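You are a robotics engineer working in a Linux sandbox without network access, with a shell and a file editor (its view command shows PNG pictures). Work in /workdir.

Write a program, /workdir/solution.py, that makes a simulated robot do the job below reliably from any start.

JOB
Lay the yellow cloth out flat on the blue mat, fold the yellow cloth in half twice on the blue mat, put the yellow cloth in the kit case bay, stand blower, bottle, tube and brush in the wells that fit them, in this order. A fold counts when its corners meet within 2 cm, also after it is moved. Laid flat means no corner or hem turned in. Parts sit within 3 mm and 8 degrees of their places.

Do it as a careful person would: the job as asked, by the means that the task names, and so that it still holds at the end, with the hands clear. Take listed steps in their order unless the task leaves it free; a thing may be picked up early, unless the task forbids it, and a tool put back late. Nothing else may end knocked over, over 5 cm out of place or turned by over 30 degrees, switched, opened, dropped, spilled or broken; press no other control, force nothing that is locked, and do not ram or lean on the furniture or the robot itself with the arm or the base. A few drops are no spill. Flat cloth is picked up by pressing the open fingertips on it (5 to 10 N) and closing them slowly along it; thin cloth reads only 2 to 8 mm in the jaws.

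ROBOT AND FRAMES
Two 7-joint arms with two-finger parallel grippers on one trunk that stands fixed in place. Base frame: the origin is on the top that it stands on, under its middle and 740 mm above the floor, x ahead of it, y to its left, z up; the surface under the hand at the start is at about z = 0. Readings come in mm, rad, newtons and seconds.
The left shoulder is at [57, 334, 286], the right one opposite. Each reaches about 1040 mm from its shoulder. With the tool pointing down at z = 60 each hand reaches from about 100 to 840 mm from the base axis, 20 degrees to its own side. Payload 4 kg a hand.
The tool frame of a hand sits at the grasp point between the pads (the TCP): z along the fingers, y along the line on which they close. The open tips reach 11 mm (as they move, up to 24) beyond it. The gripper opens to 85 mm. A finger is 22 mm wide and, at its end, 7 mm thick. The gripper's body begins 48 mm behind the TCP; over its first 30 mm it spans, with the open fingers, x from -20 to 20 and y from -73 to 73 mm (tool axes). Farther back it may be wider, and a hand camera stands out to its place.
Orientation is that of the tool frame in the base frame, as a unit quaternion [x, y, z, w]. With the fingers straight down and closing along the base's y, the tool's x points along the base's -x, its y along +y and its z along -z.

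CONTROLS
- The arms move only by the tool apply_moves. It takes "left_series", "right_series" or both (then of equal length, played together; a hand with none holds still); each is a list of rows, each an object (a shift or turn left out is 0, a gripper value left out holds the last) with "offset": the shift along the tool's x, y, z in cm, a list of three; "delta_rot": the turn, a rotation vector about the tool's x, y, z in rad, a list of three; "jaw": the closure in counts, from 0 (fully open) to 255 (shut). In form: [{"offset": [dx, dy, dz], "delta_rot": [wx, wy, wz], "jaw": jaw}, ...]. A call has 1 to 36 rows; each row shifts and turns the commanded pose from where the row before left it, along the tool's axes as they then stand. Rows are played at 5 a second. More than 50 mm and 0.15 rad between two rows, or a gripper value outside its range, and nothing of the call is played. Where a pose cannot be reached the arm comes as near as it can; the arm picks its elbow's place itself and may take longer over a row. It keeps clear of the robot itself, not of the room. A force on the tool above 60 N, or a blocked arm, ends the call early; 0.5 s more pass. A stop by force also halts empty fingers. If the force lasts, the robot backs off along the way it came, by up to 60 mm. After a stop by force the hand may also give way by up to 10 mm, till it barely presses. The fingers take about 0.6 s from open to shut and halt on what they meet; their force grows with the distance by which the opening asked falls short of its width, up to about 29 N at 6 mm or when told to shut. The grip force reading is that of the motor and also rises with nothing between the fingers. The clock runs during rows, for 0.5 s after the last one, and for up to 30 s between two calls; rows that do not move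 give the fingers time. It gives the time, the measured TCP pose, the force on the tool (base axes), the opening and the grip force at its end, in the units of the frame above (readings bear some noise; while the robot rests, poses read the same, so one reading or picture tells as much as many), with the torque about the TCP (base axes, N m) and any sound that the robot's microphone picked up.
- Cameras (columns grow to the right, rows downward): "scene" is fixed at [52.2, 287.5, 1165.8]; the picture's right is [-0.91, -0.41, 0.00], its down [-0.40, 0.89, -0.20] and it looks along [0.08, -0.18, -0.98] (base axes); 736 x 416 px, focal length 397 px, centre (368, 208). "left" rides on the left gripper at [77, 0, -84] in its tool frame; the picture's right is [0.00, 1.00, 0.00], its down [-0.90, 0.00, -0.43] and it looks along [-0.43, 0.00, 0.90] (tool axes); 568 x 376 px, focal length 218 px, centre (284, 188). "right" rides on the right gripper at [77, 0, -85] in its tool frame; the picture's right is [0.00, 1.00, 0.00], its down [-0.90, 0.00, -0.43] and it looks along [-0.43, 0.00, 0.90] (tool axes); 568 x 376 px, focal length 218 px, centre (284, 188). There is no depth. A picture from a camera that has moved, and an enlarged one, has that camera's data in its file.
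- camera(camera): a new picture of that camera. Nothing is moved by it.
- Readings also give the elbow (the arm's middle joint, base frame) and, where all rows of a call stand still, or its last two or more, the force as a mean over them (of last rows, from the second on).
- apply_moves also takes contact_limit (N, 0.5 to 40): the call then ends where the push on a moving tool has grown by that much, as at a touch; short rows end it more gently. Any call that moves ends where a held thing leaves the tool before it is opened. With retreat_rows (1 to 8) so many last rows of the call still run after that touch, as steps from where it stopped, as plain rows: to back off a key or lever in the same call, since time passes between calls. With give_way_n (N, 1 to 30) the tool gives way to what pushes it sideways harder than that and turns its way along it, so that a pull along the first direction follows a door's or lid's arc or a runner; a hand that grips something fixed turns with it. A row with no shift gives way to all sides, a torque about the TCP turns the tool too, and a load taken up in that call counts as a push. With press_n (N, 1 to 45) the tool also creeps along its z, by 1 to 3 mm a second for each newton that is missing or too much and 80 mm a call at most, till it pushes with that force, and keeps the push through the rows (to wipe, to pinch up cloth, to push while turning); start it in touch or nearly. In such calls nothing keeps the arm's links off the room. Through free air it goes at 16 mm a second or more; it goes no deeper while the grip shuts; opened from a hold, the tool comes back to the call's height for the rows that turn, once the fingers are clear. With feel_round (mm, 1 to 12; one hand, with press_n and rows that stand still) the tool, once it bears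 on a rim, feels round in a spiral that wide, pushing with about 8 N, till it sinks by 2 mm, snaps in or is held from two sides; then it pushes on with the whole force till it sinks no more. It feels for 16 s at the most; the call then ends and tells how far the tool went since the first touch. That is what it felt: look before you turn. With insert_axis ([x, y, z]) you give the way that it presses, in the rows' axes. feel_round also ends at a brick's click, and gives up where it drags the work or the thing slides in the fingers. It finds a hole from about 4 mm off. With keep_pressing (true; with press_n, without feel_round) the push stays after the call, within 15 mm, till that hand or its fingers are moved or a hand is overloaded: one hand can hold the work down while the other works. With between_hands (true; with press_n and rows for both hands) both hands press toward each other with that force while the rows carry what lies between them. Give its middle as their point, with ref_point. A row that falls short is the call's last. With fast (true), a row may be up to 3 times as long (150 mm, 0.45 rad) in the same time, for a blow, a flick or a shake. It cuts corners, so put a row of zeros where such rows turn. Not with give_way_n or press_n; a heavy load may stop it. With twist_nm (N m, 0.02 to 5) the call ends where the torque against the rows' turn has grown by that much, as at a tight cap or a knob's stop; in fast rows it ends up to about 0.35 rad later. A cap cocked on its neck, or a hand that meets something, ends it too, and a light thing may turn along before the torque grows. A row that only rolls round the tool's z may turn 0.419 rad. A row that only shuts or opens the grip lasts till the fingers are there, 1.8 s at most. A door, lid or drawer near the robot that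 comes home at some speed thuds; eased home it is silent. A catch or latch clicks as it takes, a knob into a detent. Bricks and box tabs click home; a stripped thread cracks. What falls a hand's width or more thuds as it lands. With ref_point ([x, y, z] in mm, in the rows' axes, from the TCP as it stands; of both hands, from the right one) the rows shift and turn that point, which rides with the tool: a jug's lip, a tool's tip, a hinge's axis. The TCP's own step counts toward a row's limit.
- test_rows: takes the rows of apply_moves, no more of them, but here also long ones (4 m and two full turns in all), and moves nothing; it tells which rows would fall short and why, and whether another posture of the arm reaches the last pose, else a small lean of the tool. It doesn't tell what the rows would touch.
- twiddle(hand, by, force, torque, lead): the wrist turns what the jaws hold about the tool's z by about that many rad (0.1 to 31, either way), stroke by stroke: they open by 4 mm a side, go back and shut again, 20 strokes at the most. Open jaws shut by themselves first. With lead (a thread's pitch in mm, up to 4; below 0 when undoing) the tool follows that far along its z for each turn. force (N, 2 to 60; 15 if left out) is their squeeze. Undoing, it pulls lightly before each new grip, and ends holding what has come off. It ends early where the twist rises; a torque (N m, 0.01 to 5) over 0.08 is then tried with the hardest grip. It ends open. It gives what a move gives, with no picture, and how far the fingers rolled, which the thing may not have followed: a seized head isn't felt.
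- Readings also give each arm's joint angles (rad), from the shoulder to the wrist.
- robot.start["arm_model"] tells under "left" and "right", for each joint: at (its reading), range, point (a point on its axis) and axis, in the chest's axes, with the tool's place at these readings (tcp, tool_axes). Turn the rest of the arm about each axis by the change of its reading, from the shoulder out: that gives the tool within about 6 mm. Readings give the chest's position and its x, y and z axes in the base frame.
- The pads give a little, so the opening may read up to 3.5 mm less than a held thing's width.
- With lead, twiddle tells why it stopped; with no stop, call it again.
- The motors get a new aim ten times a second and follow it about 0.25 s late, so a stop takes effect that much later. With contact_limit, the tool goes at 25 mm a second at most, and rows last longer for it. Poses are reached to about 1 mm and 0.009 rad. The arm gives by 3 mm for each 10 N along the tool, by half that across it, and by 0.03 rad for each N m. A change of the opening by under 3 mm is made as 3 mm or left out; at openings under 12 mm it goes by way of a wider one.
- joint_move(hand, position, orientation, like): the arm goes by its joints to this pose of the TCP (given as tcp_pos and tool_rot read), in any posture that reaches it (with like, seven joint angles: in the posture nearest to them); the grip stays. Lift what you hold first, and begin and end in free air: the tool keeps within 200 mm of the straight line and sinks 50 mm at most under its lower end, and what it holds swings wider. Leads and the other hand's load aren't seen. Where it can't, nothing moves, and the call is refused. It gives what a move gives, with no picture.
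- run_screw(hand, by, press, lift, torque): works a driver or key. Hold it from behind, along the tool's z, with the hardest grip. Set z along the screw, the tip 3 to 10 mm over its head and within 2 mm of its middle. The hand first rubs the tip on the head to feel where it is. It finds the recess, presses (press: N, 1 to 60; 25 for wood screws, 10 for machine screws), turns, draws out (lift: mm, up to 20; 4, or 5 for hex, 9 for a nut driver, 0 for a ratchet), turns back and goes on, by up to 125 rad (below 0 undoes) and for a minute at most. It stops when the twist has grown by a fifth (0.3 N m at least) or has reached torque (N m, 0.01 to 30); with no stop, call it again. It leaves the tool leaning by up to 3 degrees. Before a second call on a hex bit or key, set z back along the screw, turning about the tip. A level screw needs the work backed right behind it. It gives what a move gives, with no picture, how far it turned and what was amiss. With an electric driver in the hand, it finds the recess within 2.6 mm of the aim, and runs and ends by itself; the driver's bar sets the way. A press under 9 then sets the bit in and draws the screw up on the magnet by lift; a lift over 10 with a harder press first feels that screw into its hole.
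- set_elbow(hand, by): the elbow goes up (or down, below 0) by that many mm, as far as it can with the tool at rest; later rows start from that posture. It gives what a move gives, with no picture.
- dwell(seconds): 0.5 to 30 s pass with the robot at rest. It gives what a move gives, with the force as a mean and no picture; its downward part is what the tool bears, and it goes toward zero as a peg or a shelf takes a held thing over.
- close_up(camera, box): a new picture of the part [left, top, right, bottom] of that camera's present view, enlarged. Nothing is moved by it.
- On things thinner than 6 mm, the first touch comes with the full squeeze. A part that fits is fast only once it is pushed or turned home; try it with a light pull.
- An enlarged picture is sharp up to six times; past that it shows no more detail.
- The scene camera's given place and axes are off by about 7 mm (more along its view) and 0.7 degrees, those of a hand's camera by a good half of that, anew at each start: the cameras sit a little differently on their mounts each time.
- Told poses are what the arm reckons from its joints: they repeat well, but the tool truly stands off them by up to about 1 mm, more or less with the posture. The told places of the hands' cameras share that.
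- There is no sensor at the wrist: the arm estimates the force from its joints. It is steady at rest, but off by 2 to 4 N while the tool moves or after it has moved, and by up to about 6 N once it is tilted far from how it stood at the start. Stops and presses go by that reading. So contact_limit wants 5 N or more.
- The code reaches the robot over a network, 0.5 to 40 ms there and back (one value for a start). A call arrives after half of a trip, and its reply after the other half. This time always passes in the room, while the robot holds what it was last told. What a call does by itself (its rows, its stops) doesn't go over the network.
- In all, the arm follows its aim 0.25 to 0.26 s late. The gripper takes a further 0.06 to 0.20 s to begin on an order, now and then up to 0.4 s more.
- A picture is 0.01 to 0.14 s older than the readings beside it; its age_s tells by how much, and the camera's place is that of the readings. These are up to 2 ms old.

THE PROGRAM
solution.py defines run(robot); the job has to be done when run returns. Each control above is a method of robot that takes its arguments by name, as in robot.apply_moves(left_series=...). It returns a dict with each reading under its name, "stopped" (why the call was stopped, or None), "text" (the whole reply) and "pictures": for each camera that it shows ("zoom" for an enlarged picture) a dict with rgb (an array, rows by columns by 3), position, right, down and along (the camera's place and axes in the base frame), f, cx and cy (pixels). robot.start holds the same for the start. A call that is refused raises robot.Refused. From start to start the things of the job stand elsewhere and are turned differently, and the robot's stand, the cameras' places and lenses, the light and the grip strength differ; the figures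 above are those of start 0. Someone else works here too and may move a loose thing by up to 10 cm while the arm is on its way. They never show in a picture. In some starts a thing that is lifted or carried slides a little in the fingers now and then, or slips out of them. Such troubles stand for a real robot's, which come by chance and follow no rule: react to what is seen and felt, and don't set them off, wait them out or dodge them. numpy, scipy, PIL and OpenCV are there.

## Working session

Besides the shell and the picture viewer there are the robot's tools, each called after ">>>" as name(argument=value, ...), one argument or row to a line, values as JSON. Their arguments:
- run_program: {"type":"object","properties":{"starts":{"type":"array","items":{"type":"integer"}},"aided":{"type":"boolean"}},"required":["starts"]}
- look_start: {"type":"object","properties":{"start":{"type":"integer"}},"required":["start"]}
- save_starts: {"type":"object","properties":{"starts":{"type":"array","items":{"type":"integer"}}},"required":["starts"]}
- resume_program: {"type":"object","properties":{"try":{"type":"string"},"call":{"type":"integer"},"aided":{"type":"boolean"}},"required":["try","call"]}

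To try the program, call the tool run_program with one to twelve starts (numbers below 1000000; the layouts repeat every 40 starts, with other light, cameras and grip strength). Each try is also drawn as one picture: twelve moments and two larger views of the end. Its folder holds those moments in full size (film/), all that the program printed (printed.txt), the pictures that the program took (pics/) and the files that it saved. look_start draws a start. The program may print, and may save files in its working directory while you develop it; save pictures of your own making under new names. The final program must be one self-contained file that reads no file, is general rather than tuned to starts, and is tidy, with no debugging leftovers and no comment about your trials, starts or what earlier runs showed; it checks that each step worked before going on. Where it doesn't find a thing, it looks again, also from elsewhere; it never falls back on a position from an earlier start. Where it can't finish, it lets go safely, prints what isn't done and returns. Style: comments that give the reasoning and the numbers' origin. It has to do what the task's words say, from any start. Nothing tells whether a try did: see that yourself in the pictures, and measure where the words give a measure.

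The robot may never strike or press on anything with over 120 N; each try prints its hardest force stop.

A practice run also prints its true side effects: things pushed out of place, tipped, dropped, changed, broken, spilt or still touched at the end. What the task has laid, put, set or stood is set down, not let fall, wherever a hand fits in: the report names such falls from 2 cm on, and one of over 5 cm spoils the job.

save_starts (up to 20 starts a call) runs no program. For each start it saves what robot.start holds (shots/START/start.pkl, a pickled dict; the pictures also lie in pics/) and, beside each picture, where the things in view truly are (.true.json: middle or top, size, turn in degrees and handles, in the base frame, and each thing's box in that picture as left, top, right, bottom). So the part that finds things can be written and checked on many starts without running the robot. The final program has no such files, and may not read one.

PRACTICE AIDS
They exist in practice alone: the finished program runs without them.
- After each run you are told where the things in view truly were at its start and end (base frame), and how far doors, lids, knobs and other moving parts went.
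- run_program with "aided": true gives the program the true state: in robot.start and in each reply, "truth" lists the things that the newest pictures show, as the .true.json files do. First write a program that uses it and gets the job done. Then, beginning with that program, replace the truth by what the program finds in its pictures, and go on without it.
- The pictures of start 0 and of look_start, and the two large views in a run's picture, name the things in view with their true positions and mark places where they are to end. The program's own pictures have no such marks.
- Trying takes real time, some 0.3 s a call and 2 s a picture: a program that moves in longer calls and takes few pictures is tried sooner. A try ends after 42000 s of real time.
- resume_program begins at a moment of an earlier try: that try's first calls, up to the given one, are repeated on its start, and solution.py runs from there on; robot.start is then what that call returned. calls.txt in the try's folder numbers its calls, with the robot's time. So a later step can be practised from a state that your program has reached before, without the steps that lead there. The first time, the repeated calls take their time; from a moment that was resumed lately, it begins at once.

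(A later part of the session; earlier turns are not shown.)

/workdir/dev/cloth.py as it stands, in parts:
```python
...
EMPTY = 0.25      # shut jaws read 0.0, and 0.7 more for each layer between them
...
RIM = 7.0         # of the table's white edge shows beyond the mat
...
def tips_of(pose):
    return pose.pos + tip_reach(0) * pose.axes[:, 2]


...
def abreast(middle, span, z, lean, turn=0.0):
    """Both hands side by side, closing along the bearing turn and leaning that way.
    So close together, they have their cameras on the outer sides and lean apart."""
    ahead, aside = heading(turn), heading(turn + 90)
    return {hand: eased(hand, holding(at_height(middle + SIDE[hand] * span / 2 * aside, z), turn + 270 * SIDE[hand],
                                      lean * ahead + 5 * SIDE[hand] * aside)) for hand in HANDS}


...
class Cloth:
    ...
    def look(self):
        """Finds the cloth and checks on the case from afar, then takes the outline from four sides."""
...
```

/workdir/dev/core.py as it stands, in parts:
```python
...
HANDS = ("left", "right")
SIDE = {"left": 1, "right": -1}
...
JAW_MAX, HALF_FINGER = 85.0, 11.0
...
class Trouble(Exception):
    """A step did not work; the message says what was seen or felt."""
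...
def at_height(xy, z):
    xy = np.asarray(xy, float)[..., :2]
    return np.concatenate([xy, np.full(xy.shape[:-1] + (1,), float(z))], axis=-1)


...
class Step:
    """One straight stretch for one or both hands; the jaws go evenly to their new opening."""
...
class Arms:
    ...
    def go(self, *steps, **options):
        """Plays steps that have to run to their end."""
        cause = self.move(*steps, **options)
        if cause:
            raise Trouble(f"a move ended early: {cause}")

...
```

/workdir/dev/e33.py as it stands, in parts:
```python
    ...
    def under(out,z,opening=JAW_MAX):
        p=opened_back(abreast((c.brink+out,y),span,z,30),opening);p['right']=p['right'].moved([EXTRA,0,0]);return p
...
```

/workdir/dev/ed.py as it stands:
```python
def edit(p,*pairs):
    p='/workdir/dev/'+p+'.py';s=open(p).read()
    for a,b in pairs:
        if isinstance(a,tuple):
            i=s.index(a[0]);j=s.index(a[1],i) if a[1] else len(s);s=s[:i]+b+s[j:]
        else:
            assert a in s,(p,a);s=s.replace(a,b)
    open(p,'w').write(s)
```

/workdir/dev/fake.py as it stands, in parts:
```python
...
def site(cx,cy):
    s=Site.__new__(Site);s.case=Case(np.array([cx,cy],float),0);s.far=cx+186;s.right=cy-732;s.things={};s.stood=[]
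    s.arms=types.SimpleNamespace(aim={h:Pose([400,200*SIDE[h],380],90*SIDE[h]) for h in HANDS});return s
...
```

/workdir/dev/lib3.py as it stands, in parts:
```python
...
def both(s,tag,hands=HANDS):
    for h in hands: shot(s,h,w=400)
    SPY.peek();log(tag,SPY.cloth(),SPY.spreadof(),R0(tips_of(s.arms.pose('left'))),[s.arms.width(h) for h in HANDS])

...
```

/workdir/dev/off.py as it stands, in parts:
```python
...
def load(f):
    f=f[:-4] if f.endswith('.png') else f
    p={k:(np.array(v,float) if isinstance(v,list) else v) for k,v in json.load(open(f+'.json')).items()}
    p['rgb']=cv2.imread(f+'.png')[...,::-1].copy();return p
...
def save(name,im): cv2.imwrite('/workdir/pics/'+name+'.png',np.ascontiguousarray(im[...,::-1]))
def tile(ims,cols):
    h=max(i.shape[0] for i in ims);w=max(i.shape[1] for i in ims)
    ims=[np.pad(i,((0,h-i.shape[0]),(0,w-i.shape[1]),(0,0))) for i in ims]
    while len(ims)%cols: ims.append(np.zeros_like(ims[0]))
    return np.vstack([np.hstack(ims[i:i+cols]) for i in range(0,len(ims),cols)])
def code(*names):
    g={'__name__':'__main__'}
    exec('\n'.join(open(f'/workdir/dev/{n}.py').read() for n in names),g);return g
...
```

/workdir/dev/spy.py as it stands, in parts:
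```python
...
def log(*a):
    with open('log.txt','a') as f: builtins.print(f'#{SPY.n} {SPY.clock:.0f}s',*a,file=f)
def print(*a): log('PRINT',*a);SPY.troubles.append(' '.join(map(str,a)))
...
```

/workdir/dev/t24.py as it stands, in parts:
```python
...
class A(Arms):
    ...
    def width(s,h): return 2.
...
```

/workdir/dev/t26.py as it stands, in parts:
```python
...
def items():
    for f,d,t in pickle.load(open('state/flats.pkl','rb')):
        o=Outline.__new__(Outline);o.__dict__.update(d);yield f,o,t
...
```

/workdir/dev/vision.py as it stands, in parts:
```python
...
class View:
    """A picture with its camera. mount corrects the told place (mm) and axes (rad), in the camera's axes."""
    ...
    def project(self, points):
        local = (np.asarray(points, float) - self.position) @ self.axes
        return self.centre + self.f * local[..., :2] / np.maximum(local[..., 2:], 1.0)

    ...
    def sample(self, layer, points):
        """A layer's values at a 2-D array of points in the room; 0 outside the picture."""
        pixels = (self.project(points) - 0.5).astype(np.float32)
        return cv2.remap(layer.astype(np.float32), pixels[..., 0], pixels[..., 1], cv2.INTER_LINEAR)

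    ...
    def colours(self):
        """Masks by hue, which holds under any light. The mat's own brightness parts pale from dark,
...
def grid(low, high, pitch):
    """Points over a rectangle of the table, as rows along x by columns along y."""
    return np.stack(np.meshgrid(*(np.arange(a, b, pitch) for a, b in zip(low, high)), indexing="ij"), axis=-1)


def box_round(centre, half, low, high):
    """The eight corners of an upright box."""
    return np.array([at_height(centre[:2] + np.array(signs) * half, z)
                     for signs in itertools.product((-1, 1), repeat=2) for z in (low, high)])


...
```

View /workdir/runs/063_start46/side.png

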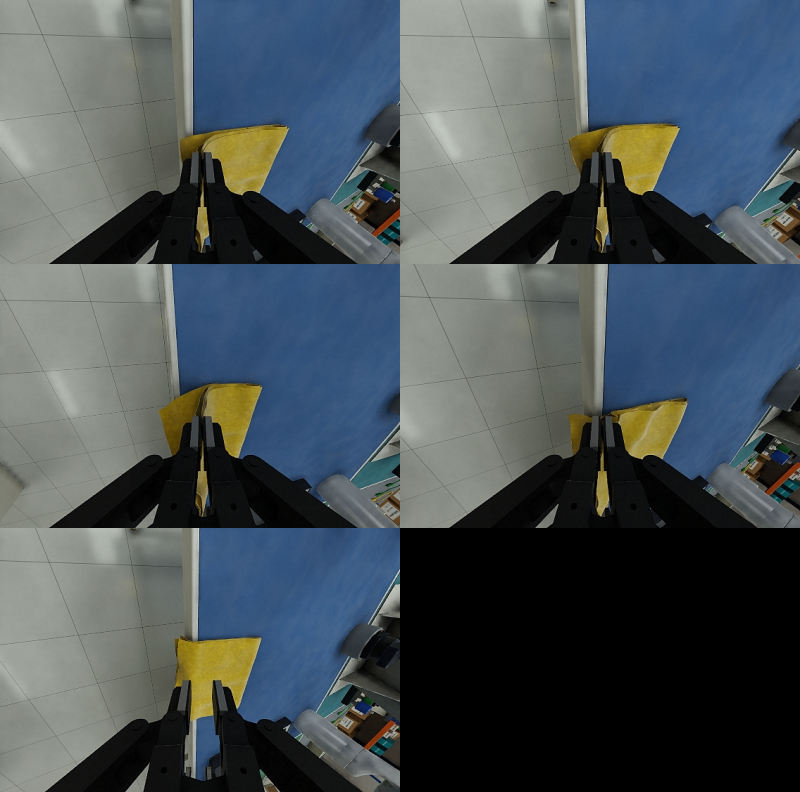

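```bash
cd /workdir; sed -n 1,135p dev/vision.py; cat dev/off.py; ls runs/062_start46/c*.pkl runs/063_start46/c*.pkl
```

```text
# ---------------------------------------------------------------- cameras


class View:
    """A picture with its camera. mount corrects the told place (mm) and axes (rad), in the camera's axes."""

    def __init__(self, camera, picture, mount, mat_hue=None):
        self.camera, self.picture, self.mat_hue = camera, picture, mat_hue
        told = np.column_stack([picture["right"], picture["down"], picture["along"]])
        self.axes = told @ Rotation.from_rotvec(mount[3:]).as_matrix()
        self.position = picture["position"] + told @ mount[:3]
        self.f, self.centre = picture["f"], np.array([picture["cx"], picture["cy"]])
        self.size = np.array(picture["rgb"].shape[1::-1])

    def project(self, points):
        local = (np.asarray(points, float) - self.position) @ self.axes
        return self.centre + self.f * local[..., :2] / np.maximum(local[..., 2:], 1.0)

    def on_plane(self, pixels, z):
        flat = (np.asarray(pixels, float) - self.centre) / self.f
        rays = at_height(flat, 1.0) @ self.axes.T
        return (self.position + rays * (z - self.position[2]) / rays[..., 2:])[..., :2]

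    def shows(self, points):
        pixels = self.project(points)
        return np.all((pixels > 1) & (pixels < self.size - 1), axis=-1)

    def clear_of_hand(self, points, gap=0.28):
        """Whether the fingers leave these points in sight. As slopes off the camera's axis, their
        tips begin 0.11 to 0.16 below it, and fully open they stand 0.28 to either side."""
        slopes = (self.project(points) - self.centre) / self.f
        return (slopes[..., 1] < 0.09) | (np.abs(slopes[..., 0]) < gap) & (slopes[..., 1] < 0.65)

    def sample(self, layer, points):
        """A layer's values at a 2-D array of points in the room; 0 outside the picture."""
        pixels = (self.project(points) - 0.5).astype(np.float32)
        return cv2.remap(layer.astype(np.float32), pixels[..., 0], pixels[..., 1], cv2.INTER_LINEAR)

    @cached_property
    def rgb(self):
        return cv2.GaussianBlur(self.picture["rgb"].astype(np.float32), (0, 0), 0.6)

    @cached_property
    def whiteness(self):
        """The weakest channel: high on white and pale grey alone, low on all colours and on black."""
        return self.rgb.min(axis=2)

    @cached_property
    def hsv(self):
        return cv2.split(cv2.cvtColor(self.rgb / 255, cv2.COLOR_RGB2HSV))

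    @cached_property
    def blue(self):
        hue, saturation, value = self.hsv
        return (hue > 190) & (hue < 250) & (saturation > 0.27) & (value > 0.07)

    @cached_property
    def colours(self):
        """Masks by hue, which holds under any light. The mat's own brightness parts pale from dark,
        and the bottle's cap is 8 degrees of hue off the mat."""
        hue, saturation, value = self.hsv
        lit, mat = value > 0.07, self.blue & (hue < (self.mat_hue or 215) + 5)
        level = np.median(value[mat]) if mat.sum() > 2000 else 0.55
        blue = self.blue & (value > 0.3 * level)
        return {"blue": blue,
                "cap": blue & ~mat,
                "yellow": (hue > 35) & (hue < 80) & (saturation > 0.33) & lit,
                "deep yellow": (hue > 35) & (hue < 70) & (saturation > 0.53) & lit,  # leaves out cardboard
                "red": ((hue > 335) | (hue < 11)) & (saturation > 0.45) & lit,
                "orange": (hue > 5) & (hue < 34) & (saturation > 0.5) & lit,
                "green": (hue > 110) & (hue < 185) & (saturation > 0.4) & lit,
                "pale": (saturation < 0.27) & (value > 0.45 * level),
                "dark": ~blue & (value < 0.7 * level) & ((saturation < 0.45) | (value < 0.15))}


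class Eyes:
    """Takes pictures, and keeps each camera's correction."""

    def __init__(self, robot, arms):
        self.robot, self.arms = robot, arms
        self.mounts = {hand: np.zeros(6) for hand in HANDS}
        self.first = robot.start["pictures"]
        self.first_pose = {hand: arms.pose(hand) for hand in HANDS}
        self.mat_hues = {}

    def view(self, camera, picture):
        return View(camera, picture, self.mounts[camera], self.mat_hues.get(camera))

    def expected(self, camera):
        """The camera's present geometry, without a new picture: a hand's camera rides with the tool."""
        picture = dict(self.first[camera])
        then, now = self.first_pose[camera], self.arms.pose(camera)
        turn = now.axes @ then.axes.T
        picture.update({axis: turn @ picture[axis] for axis in ("right", "down", "along")},
                       position=now.pos + turn @ (picture["position"] - then.pos))
        return self.view(camera, picture)

    def look(self, camera, points=None):
        """A new picture; with points, enlarged to what it takes to show them."""
        if points is not None:
            whole = self.expected(camera)
            pixels = whole.project(np.reshape(points, (-1, 3)))
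            low, high = (np.clip(bound, 0, whole.size) for bound in (pixels.min(axis=0), pixels.max(axis=0)))
            share = max(np.max((high - low) / whole.size), 1 / 6)  # no more detail past six times
            if share < 0.9:
                half = share * whole.size / 2
                middle = np.clip((low + high) / 2, half, whole.size - half)
                box = [int(round(edge)) for edge in (*(middle - half), *(middle + half))]
                return self.view(camera, self.robot.close_up(camera=camera, box=box)["pictures"]["zoom"])
        view = self.view(camera, self.robot.camera(camera=camera)["pictures"][camera])
        if camera not in self.mat_hues and view.blue.mean() > 0.1:
            view.mat_hue = self.mat_hues[camera] = float(np.median(view.hsv[0][view.blue]))
        return view


def grid(low, high, pitch):
    """Points over a rectangle of the table, as rows along x by columns along y."""
    return np.stack(np.meshgrid(*(np.arange(a, b, pitch) for a, b in zip(low, high)), indexing="ij"), axis=-1)


def box_round(centre, half, low, high):
    """The eight corners of an upright box."""
    return np.array([at_height(centre[:2] + np.array(signs) * half, z)
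                     for signs in itertools.product((-1, 1), repeat=2) for z in (low, high)])


# ---------------------------------------------------------------- the kit case and the mat

# Measured in rectified close-ups, from the case's middle, with x pointing from the wells to the bay.
CASE_HALF = np.array([148.0, 115.0])
CASE_TOP, CASE_FLOOR = 28.0, 4.0
STRIP_MIDDLE, STRIP_HALF = np.array([-112.0, 0.0]), np.array([32.0, 111.0])
BAY_MIDDLE, BAY_HALF = np.array([32.0, 0.0]), np.array([110.0, 109.0])
RIM_Z = 26.7  # the foot of a well's chamfer, which is the edge that shows
WELLS = {"blower": (-80.0, 20.2), "bottle": (-14.5, 15.7), "tube": (39.0, 11.7), "brush": (85.0, 8.7)}  # y, radius
import json,cv2,numpy as np,glob
def load(f):
    f=f[:-4] if f.endswith('.png') else f
    p={k:(np.array(v,float) if isinstance(v,list) else v) for k,v in json.load(open(f+'.json')).items()}
    p['rgb']=cv2.imread(f+'.png')[...,::-1].copy();return p
def truth(s): return {t['name']:t for t in json.load(open(f'/workdir/shots/{s}/pics/000_scene.true.json'))['things']}
def proj(p,P):
    d=np.asarray(P,float)-p['position'];z=d@p['along']
    return np.stack([p['cx']+p['f']*(d@p['right'])/z,p['cy']+p['f']*(d@p['down'])/z],-1)
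def samp(p,P):
    m=proj(p,P).astype(np.float32)-.5
    return cv2.remap(p['rgb'],m[...,0],m[...,1],cv2.INTER_CUBIC)
def save(name,im): cv2.imwrite('/workdir/pics/'+name+'.png',np.ascontiguousarray(im[...,::-1]))
def tile(ims,cols):
    h=max(i.shape[0] for i in ims);w=max(i.shape[1] for i in ims)
    ims=[np.pad(i,((0,h-i.shape[0]),(0,w-i.shape[1]),(0,0))) for i in ims]
    while len(ims)%cols: ims.append(np.zeros_like(ims[0]))
    return np.vstack([np.hstack(ims[i:i+cols]) for i in range(0,len(ims),cols)])
def code(*names):
    g={'__name__':'__main__'}
    exec('\n'.join(open(f'/workdir/dev/{n}.py').read() for n in names),g);return g
def draw_outline(G,o,half=190,scale=1.5,k=0,centre=None):
    c=o.middle if centre is None else centre
    pts=G['grid'](c-half,c+half,1/scale)[::-1,::-1]
    im=np.ascontiguousarray(samp(dict(position=o.views[k].position,right=o.views[k].axes[:,0],down=o.views[k].axes[:,1],along=o.views[k].axes[:,2],f=o.views[k].f,cx=o.views[k].centre[0],cy=o.views[k].centre[1],rgb=o.views[k].picture['rgb']),G['at_height'](pts,1)))
    px=lambda p:tuple(int(round(v)) for v in((pts[0,0]-p)*scale)[::-1])
    for p in o.line[::2]: cv2.circle(im,px(p),0,(255,255,255),1)
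    for q in o.corners:
        good=abs(q.angle-90)<15
        for e in(q.before,q.after): cv2.line(im,px(e.start),px(e.end),(255,0,0) if good else (0,255,0),1)
        cv2.putText(im,f'{q.angle:.0f} {q.before.length:.0f}/{q.after.length:.0f}',px(q.tip),0,.4,(255,255,255),1)
    return im,px
runs/062_start46/c022.pkl
runs/062_start46/c023.pkl
runs/062_start46/c030.pkl
runs/062_start46/c031.pkl
runs/062_start46/c036.pkl
runs/062_start46/c037.pkl
runs/062_start46/c042.pkl
runs/062_start46/c043.pkl
runs/062_start46/c082.pkl
runs/062_start46/c083.pkl
runs/062_start46/c090.pkl
runs/062_start46/c091.pkl
runs/062_start46/c096.pkl
runs/062_start46/c097.pkl
runs/062_start46/c102.pkl
runs/062_start46/c103.pkl
runs/063_start46/c009.pkl
runs/063_start46/c013.pkl
runs/063_start46/c017.pkl
```

```bash
cd /workdir/dev; cat > t50.py <<'EOF'
from off import *
import pickle
G=code('core','vision');globals().update({k:v for k,v in G.items() if not k.startswith('__')})
ims=[]
for f in ['062_start46/c036','062_start46/c037','062_start46/c096','062_start46/c097','063_start46/c009','063_start46/c013']:
    (cam,pic,mount),(y,span,brink),t=pickle.load(open(f'../runs/{f}.pkl','rb'))
    v=View(cam,pic,mount);side=y+SIDE[cam]*(span/2+HALF_FINGER)
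    spots=at_height(grid((brink-7,side-14),(brink+7,side+14),1.0),2)
    print(f,cam,round(brink),round(side),v.sample(v.colours['yellow'],spots).mean().round(2))
    im=pic['rgb'].copy();im=cv2.resize(im,None,fx=3,fy=3,interpolation=cv2.INTER_CUBIC)
    cv2.polylines(im,[(v.project(spots[[0,0,-1,-1],[0,-1,-1,0]])*3).astype(np.int32)],True,(255,0,0),1)
    ims.append(im[420:800,660:1060])
save('t50',tile(ims,3))
EOF
python3 t50.py
```

```text
062_start46/c036 right 540 -95 0.0
062_start46/c037 left 540 63 0.0
062_start46/c096 right 540 -96 0.0
062_start46/c097 left 540 65 0.0
063_start46/c009 right 540 -95 0.42
063_start46/c013 right 540 -95 0.15
```

View /workdir/pics/t50.png

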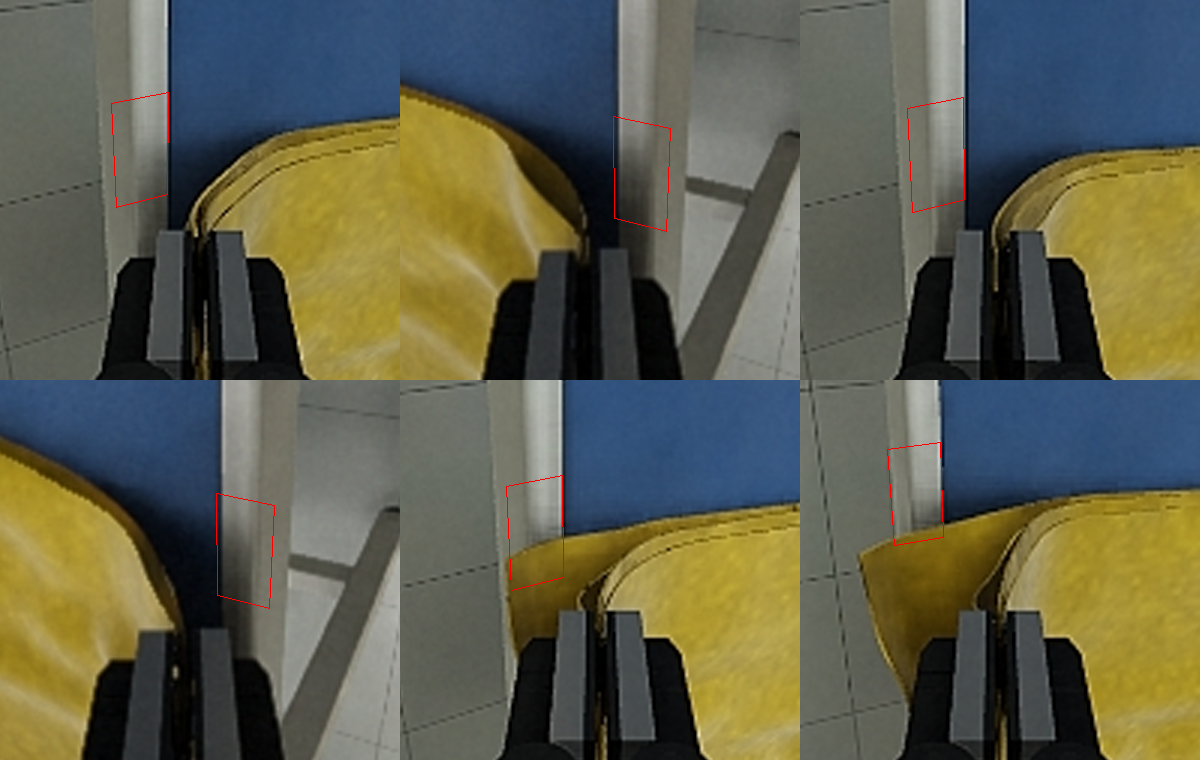

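```bash
cd /workdir/dev; python3 - <<'EOF'
from ed import edit
edit('cloth',
("""                     Step(rows=1), *shutting, Step(rows=2))
        if DEBUG: both(self.site, 'shut', [])
        if min(self.arms.width(hand) for hand in HANDS) < EMPTY:
            self.arms.go(Step(under(3, 5, 30), dict.fromkeys(HANDS, 30), rows=3), Step(under(38, 5, 30), speed=40), Step(under(38, 70, 30)))
            raise Trouble("the cloth's end wasn't taken by its faces")
""","""                     Step(rows=1), *shutting, Step(rows=2), Step(abreast((self.brink - 2, y), span - 2, 30, 26), speed=60), Step(rows=2))
        if DEBUG: both(self.site, 'shut', [])
        if any(self.arms.width(hand) < EMPTY or self.left_behind(hand) for hand in HANDS):
            self.arms.go(Step(under(2, 7, 0), speed=40), Step(under(2, 5, 30), dict.fromkeys(HANDS, 30), rows=3),
                         Step(under(38, 5, 30), speed=40), Step(under(38, 70, 30)))
            self.tries += 1  # each lift draws the cloth further over the edge, so it gets few of them
            raise Trouble("not all layers of the cloth's end were taken")
"""),
("""    def take_overhang(self, end, onward):""","""    def left_behind(self, hand):
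        \"\"\"Whether a layer still lies on the table's edge, under the end that this hand has lifted.\"\"\"
        middle, half = np.array([self.brink, tips_of(self.arms.aim[hand])[1]]), np.array([RIM, HALF_FINGER])
        spots = at_height(grid(middle - half, middle + half, 1.0), 2)
        view = self.site.eyes.look(hand, box_round(middle, 30, 0, 5))
        log('behind', hand, round(float(view.sample(view.colours["yellow"], spots).mean()), 2))
        return view.sample(view.colours["yellow"], spots).mean() > 0.25

    def take_overhang(self, end, onward):"""))
EOF
cd ..; for s in 41 48 52 42 51; do echo == $s; grep -E "sides|STAGE|PRINT|pinch|sweep|spread|lack" runs/061_start$s/log.txt | awk '/STAGE 1/{f=1} /STAGE 3/{f=0} f{print}' | sed 's/ top / t/; s/ open / o/' | cut -c1-130 | head -34; done; grep -h PRINT runs/061_*/log.txt | cut -c1-150
```

```text
== 41
#178 228s STAGE 1 [[514,-115,1],[488,195,1],[191,191,1],[213,-115,1]] t13 o0.96 
#178 228s lack [1,27,9,4,12,13]
#194 245s sides [[307,304],[307,308]] 4.7 0 0.985 -20
#194 245s STAGE 1 [[511,-111,1],[508,202,1],[198,185,1],[204,-125,1]] t7 o0.96 
#194 245s lack [15,-2,5,2,7,4]
#211 269s sides [[307,312],[311,309]] 2.7 0 1.007 -13
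#211 269s STAGE 1 [[520,-118,1],[506,200,1],[194,189,1],[208,-122,1]] t10 o0.97 
#217 283s pinch [2.1, 2.1]
#232 303s sides [[148,163],[328,316]] 15.7 1 0.523 19
#232 303s STAGE 0 [[548,-70,-1],[526,-92,10],[215,-50,1],[235,-60,1]] t18 o0.52 MISS1 33
#232 303s spread 135 faces 172 to 180
#238 315s pinch [2.3, 2.3]
#254 350s sides [[151,158],[312,304]] 9.0 1 0.499 -4
#254 350s STAGE 0 [[528,-14,6],[521,-23,7],[229,-24,1],[221,-31,10]] t18 o0.49 MISS1 14
#254 350s spread 303 faces 93 to 180
#260 361s pinch [2.3, 2.3]
#276 389s sides [[148,181],[309,317]] 14.4 1 0.532 -150
#276 389s STAGE 0 [[334,203,1],[383,177,11],[345,-130,1],[350,-108,4]] t21 o0.52 MISS1 56
#280 405s pinch [2.8]
#323 483s sides [[107,68],[291,248]] 22.0 2 0.236 -214
#323 483s STAGE 0 [[245,-104,13],[224,-118,25],[212,88,13],[165,84,2]] t44 o0.25 MISS1 48
#323 483s spread 248 faces 24 to 0
#328 489s spread 244 faces 23 to 0
#335 500s pinch [2.1]
#378 571s sides [[143,296],[276,489]] 145.7 4 0.407 -119
#378 571s STAGE 0 [[231,74,1],[294,22,8],[266,-142,1],[415,9,1]] t39 o0.41 
#378 571s spread 151 faces -58 to 0
#385 585s pinch [2.3, 2.1]
#400 611s sides [[304,256],[291,274]] 36.5 3 0.799 -19
#400 611s STAGE 0 [[247,146,10],[171,-101,1],[425,-77,1],[511,117,1]] t32 o0.78 
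#400 611s spread 241 faces 80 to 0
#407 624s pinch [2.1, 0.7]
#409 632s pinch [2.8, 8.5]
#410 635s spread 196 faces -11 to 0
== 48
#216 331s STAGE 1 [[198,-229,1],[497,-208,3],[497,94,1],[195,76,1]] t12 o0.95 
#216 331s lack [29,6,9,13,15,12]
#237 362s sides [[283,262],[264,296]] 9.5 0 0.8 -19
#237 362s STAGE 0 [[226,-213,1],[514,-221,6],[487,73,1],[202,60,1]] t37 o0.8 
#237 362s spread 269 faces 179 to 180
#241 366s spread 254 faces 91 to 180
#249 387s pinch [1.6]
#295 478s sides [[138,127],[323,298]] 32.1 4 0.355 -180
#295 478s STAGE 0 [[313,-227,4],[322,-138,14],[245,87,1],[355,-162,10]] t41 o0.36 
#295 478s spread 328 faces 177 to 180
#301 484s spread 259 faces 23 to 0
#307 491s pinch [1.6, 1.6]
#323 516s sides [[306,251],[297,261]] 15.7 2 0.807 15
#323 516s STAGE 0 [[193,-147,1],[312,139,3],[551,87,8],[497,-189,3]] t26 o0.79 
#323 516s spread 300 faces -98 to 180
#329 526s pinch [1.6, 1.2]
#331 533s pinch [2.0, 2.0]
#347 563s sides [[301,312],[303,313]] 8.6 0 0.983 -33
#347 563s STAGE 1 [[198,96,1],[500,77,7],[479,-232,9],[175,-202,3]] t14 o0.95 
#347 563s lack [12,14,17,2,9,10]
#368 590s sides [[307,312],[312,311]] 7.9 0 1.004 -34
#368 590s STAGE 1 [[193,103,1],[501,81,2],[479,-227,10],[175,-207,1]] t12 o0.98 
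#368 590s lack [8,8,5,4,8,6]
#388 614s sides [[310,314],[312,314]] 5.5 0 1.021 -13
#388 614s STAGE 1 [[210,117,1],[521,93,1],[499,-218,8],[188,-193,1]] t10 o0.99 
#394 647s pinch [1.6, 1.6]
#409 666s sides [[153,155],[320,312]] 6.5 0 0.51 23
#409 666s STAGE 2 [[237,-73,4],[551,-75,2],[552,-80,10],[240,-78,3]] t11 o0.51 MISS1 9
#451 716s sides [[154,157],[159,156]] 4.7 0 0.257 -14
== 52
#154 197s STAGE 1 [[507,-208,1],[511,97,1],[201,115,1],[201,-193,1]] t9 o0.96 
#154 197s lack [0,20,6,10,7,5]
#170 214s sides [[309,309],[307,311]] 7.0 0 1.0 -14
#170 214s STAGE 1 [[503,-206,1],[518,109,2],[204,110,1],[197,-197,1]] t6 o0.97 
#170 214s lack [10,1,8,0,7,0]
#187 236s sides [[310,312],[313,310]] 5.5 1 1.016 -16
#187 236s STAGE 0 [[509,-211,1],[516,105,2],[202,114,1],[198,-196,1]] t7 o0.98 
#187 236s sweep left [196,-196] 6
#203 258s sides [[310,312],[313,310]] 5.2 0 1.015 -15
#203 258s STAGE 1 [[509,-211,1],[516,105,2],[202,114,1],[198,-196,1]] t7 o0.98 
#203 258s lack [-3,6,4,-1,3,-1]
#209 269s pinch [2.0, 2.0]
#224 288s sides [[155,152],[318,312]] 6.3 0 0.509 22
#224 288s STAGE 2 [[552,-83,2],[550,-79,0],[233,-78,1],[240,-80,1]] t12 o0.5 MISS1 7
#263 336s sides [[158,157],[158,160]] 4.7 0 0.262 -19
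== 42
#185 236s STAGE 1 [[462,-158,1],[470,144,1],[163,163,1],[161,-134,2]] t11 o0.95 
#185 236s lack [7,29,17,11,12,9]
#205 262s sides [[307,307],[306,312]] 3.0 0 0.994 -2
#205 262s STAGE 1 [[463,-152,1],[482,160,2],[169,166,1],[155,-139,2]] t10 o0.97 
#205 262s lack [12,0,8,2,6,2]
#222 284s sides [[306,309],[308,308]] 3.2 0 0.995 -6
#222 284s STAGE 1 [[467,-156,1],[479,155,2],[166,171,1],[158,-138,2]] t10 o0.97 
#228 307s pinch [2.0, 2.0]
#244 333s sides [[152,154],[318,307]] 7.6 0 0.501 21
#244 333s STAGE 2 [[503,-82,0],[501,-79,-3],[186,-76,1],[192,-80,2]] t14 o0.5 MISS1 7
#283 383s sides [[156,157],[157,156]] 4.5 0 0.257 -14
== 51
#236 337s STAGE 1 [[511,78,1],[216,101,1],[184,-203,1],[473,-225,3]] t14 o0.94 
#236 337s lack [26,12,10,5,24,15]
#257 370s sides [[309,306],[307,311]] 3.3 0 0.996 -19
#257 370s STAGE 1 [[514,74,1],[206,110,1],[184,-200,1],[491,-234,6]] t8 o0.96 
#257 370s lack [-4,14,3,3,4,3]
#273 387s sides [[311,311],[310,312]] 4.3 0 1.016 -12
#273 387s STAGE 1 [[521,82,1],[209,108,1],[181,-204,1],[490,-228,6]] t8 o0.98 
#279 411s pinch [2.1, 2.1]
#294 431s sides [[156,155],[318,312]] 7.4 1 0.514 25
#294 431s STAGE 2 [[557,-74,-1],[241,-81,7],[242,-83,7],[553,-78,6]] t13 o0.51 MISS1 9
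#335 487s sides [[159,156],[158,159]] 5.8 1 0.262 -8
#51 40s PRINT Trying again: a move ended early: stopped in row 6 (right hand): the held thing left the tool; the commanded pose is now the measured on
#369 490s PRINT Trying again: a move ended early: stopped in row 6 (right hand): the held thing left the tool; the commanded pose is now the measured 
#394 508s PRINT Trying again: a move ended early: stopped in row 6 (right hand): the held thing left the tool; the commanded pose is now the measured 
#130 164s PRINT Trying again: the yellow cloth wasn't found
#55 57s PRINT Trying again: the blower isn't in the hand
```

```bash
cd /workdir; for d in runs/061_* runs/060_* runs/059_* runs/058_*; do awk '/ sides /{s=$4" "$5} / STAGE [234]/{ if($4!=p){m="";for(i=1;i<=NF;i++) if($i~/MISS/) m=m" "$i" "$(i+1); print "ST"$4,s,m}} / STAGE /{p=$4}' $d/log.txt; done | sort -k1,1 -s | awk '{printf "%s | ", $0; if(NR%3==0)print ""}' | sed 's/MISS/M/g'
```

```text
ST2 [[153,154],[315,315]] 3.0  M1 7 | ST2 [[152,154],[318,307]] 7.6  M1 7 | ST2 [[154,152],[313,306]] 6.9  M1 15 | 
ST2 [[154,155],[315,310]] 5.4  M1 4 | ST2 [[156,152],[312,313]] 9.8  M1 11 | ST2 [[152,156],[311,315]] 8.4  M1 6 | 
ST2 [[157,155],[317,312]] 6.4  M1 9 | ST2 [[153,155],[320,312]] 6.5  M1 9 | ST2 [[149,155],[317,313]] 5.1  M1 8 | 
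ST2 [[156,158],[318,312]] 6.0  M1 4 | ST2 [[156,155],[318,312]] 7.4  M1 9 | ST2 [[155,152],[318,312]] 6.3  M1 7 | 
ST2 [[159,145],[314,307]] 9.9  M1 9 | ST2 [[152,153],[313,308]] 8.6  M1 9 | ST2 [[154,155],[313,309]] 4.4  M1 5 | 
ST2 [[153,154],[314,311]] 4.4  M1 8 | ST2 [[149,153],[318,311]] 6.7  M1 14 | ST2 [[154,153],[318,311]] 5.1  M1 5 | 
ST2 [[156,156],[317,311]] 4.6  M1 9 | ST2 [[157,153],[317,311]] 9.7  M1 11 | ST2 [[154,151],[320,310]] 6.9  M1 13 | 
ST2 [[146,154],[311,308]] 9.1  M1 9 | ST2 [[159,151],[318,306]] 10.3  M1 18 | ST2 [[165,148],[319,297]] 8.0  M1 26 | 
ST2 [[160,159],[322,305]] 10.4  M1 19 | ST2 [[153,152],[317,310]] 5.5  M1 8 | ST2 [[152,157],[318,310]] 4.8  M1 7 | 
ST2 [[153,151],[318,310]] 6.4  M1 22 | ST3 [[158,157],[157,159]] 4.3  M1 7 M2 12 | ST3 [[156,157],[157,156]] 4.5  M1 9 M2 10 | 
ST3 [[156,156],[158,157]] 3.5  M1 6 M2 10 | ST3 [[156,156],[157,157]] 3.6  M1 4 M2 8 | ST3 [[158,158],[159,157]] 4.5  M1 4 M2 8 | 
ST3 [[158,157],[159,157]] 7.3  M1 6 M2 12 | ST3 [[156,157],[159,159]] 3.1  M1 8 M2 13 | ST3 [[154,157],[159,156]] 4.7  M1 9 M2 14 | 
ST3 [[160,156],[158,158]] 5.0  M1 6 M2 10 | ST3 [[155,156],[158,158]] 4.4  M1 8 M2 9 | ST3 [[159,156],[158,159]] 5.8  M1 8 M2 14 | 
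ST3 [[158,157],[158,160]] 4.7  M1 8 M2 8 | ST3 [[153,161],[159,160]] 5.7  M1 13 M2 19 | ST3 [[154,157],[158,157]] 2.8  M1 3 M2 5 | 
ST3 [[156,158],[158,157]] 3.6  M1 4 M2 10 | ST3 [[157,156],[157,156]] 4.0  M1 9 M2 12 | ST3 [[157,157],[156,158]] 5.8  M1 9 M2 10 | 
ST3 [[157,156],[159,156]] 4.6  M1 7 M2 10 | ST3 [[156,158],[157,157]] 7.8  M1 15 M2 15 | ST3 [[156,156],[156,161]] 5.3  M1 14 M2 20 | 
ST3 [[156,158],[158,157]] 6.3  M1 16 M2 22 | ST4 [[159,159],[162,160]] 3.9  M1 5 M2 8 | ST4 [[142,158],[161,156]] 6.5  M1 7 M2 7 | 
ST4 [[153,154],[159,157]] 2.2  M1 7 M2 13 | ST4 [[158,155],[161,160]] 3.1  M1 5 M2 8 | ST4 [[160,159],[160,161]] 3.8  M1 4 M2 8 | 
ST4 [[159,158],[160,158]] 4.8  | ST4 [[152,157],[160,158]] 7.9  M1 5 M2 10 | ST4 [[157,156],[161,159]] 7.0  M1 9 M2 14 | 
ST4 [[159,155],[160,163]] 3.0  M1 4 M2 9 | ST4 [[160,158],[162,160]] 8.2  M1 7 M2 8 | ST4 [[152,160],[158,159]] 5.6  M1 6 M2 13 | 
ST4 [[156,160],[158,159]] 3.2  | ST4 [[148,157],[164,155]] 4.4  M1 10 M2 12 | ST4 [[154,151],[162,155]] 4.1  M1 4 M2 5 | 
ST4 [[151,149],[162,159]] 12.0  M1 10 M2 21 | ST4 [[160,156],[161,157]] 7.1  M1 12 M2 13 | ST4 [[160,154],[161,166]] 7.9  M1 10 M2 19 | 
ST4 [[156,162],[160,159]] 8.4  M1 18 M2 21 | 
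```

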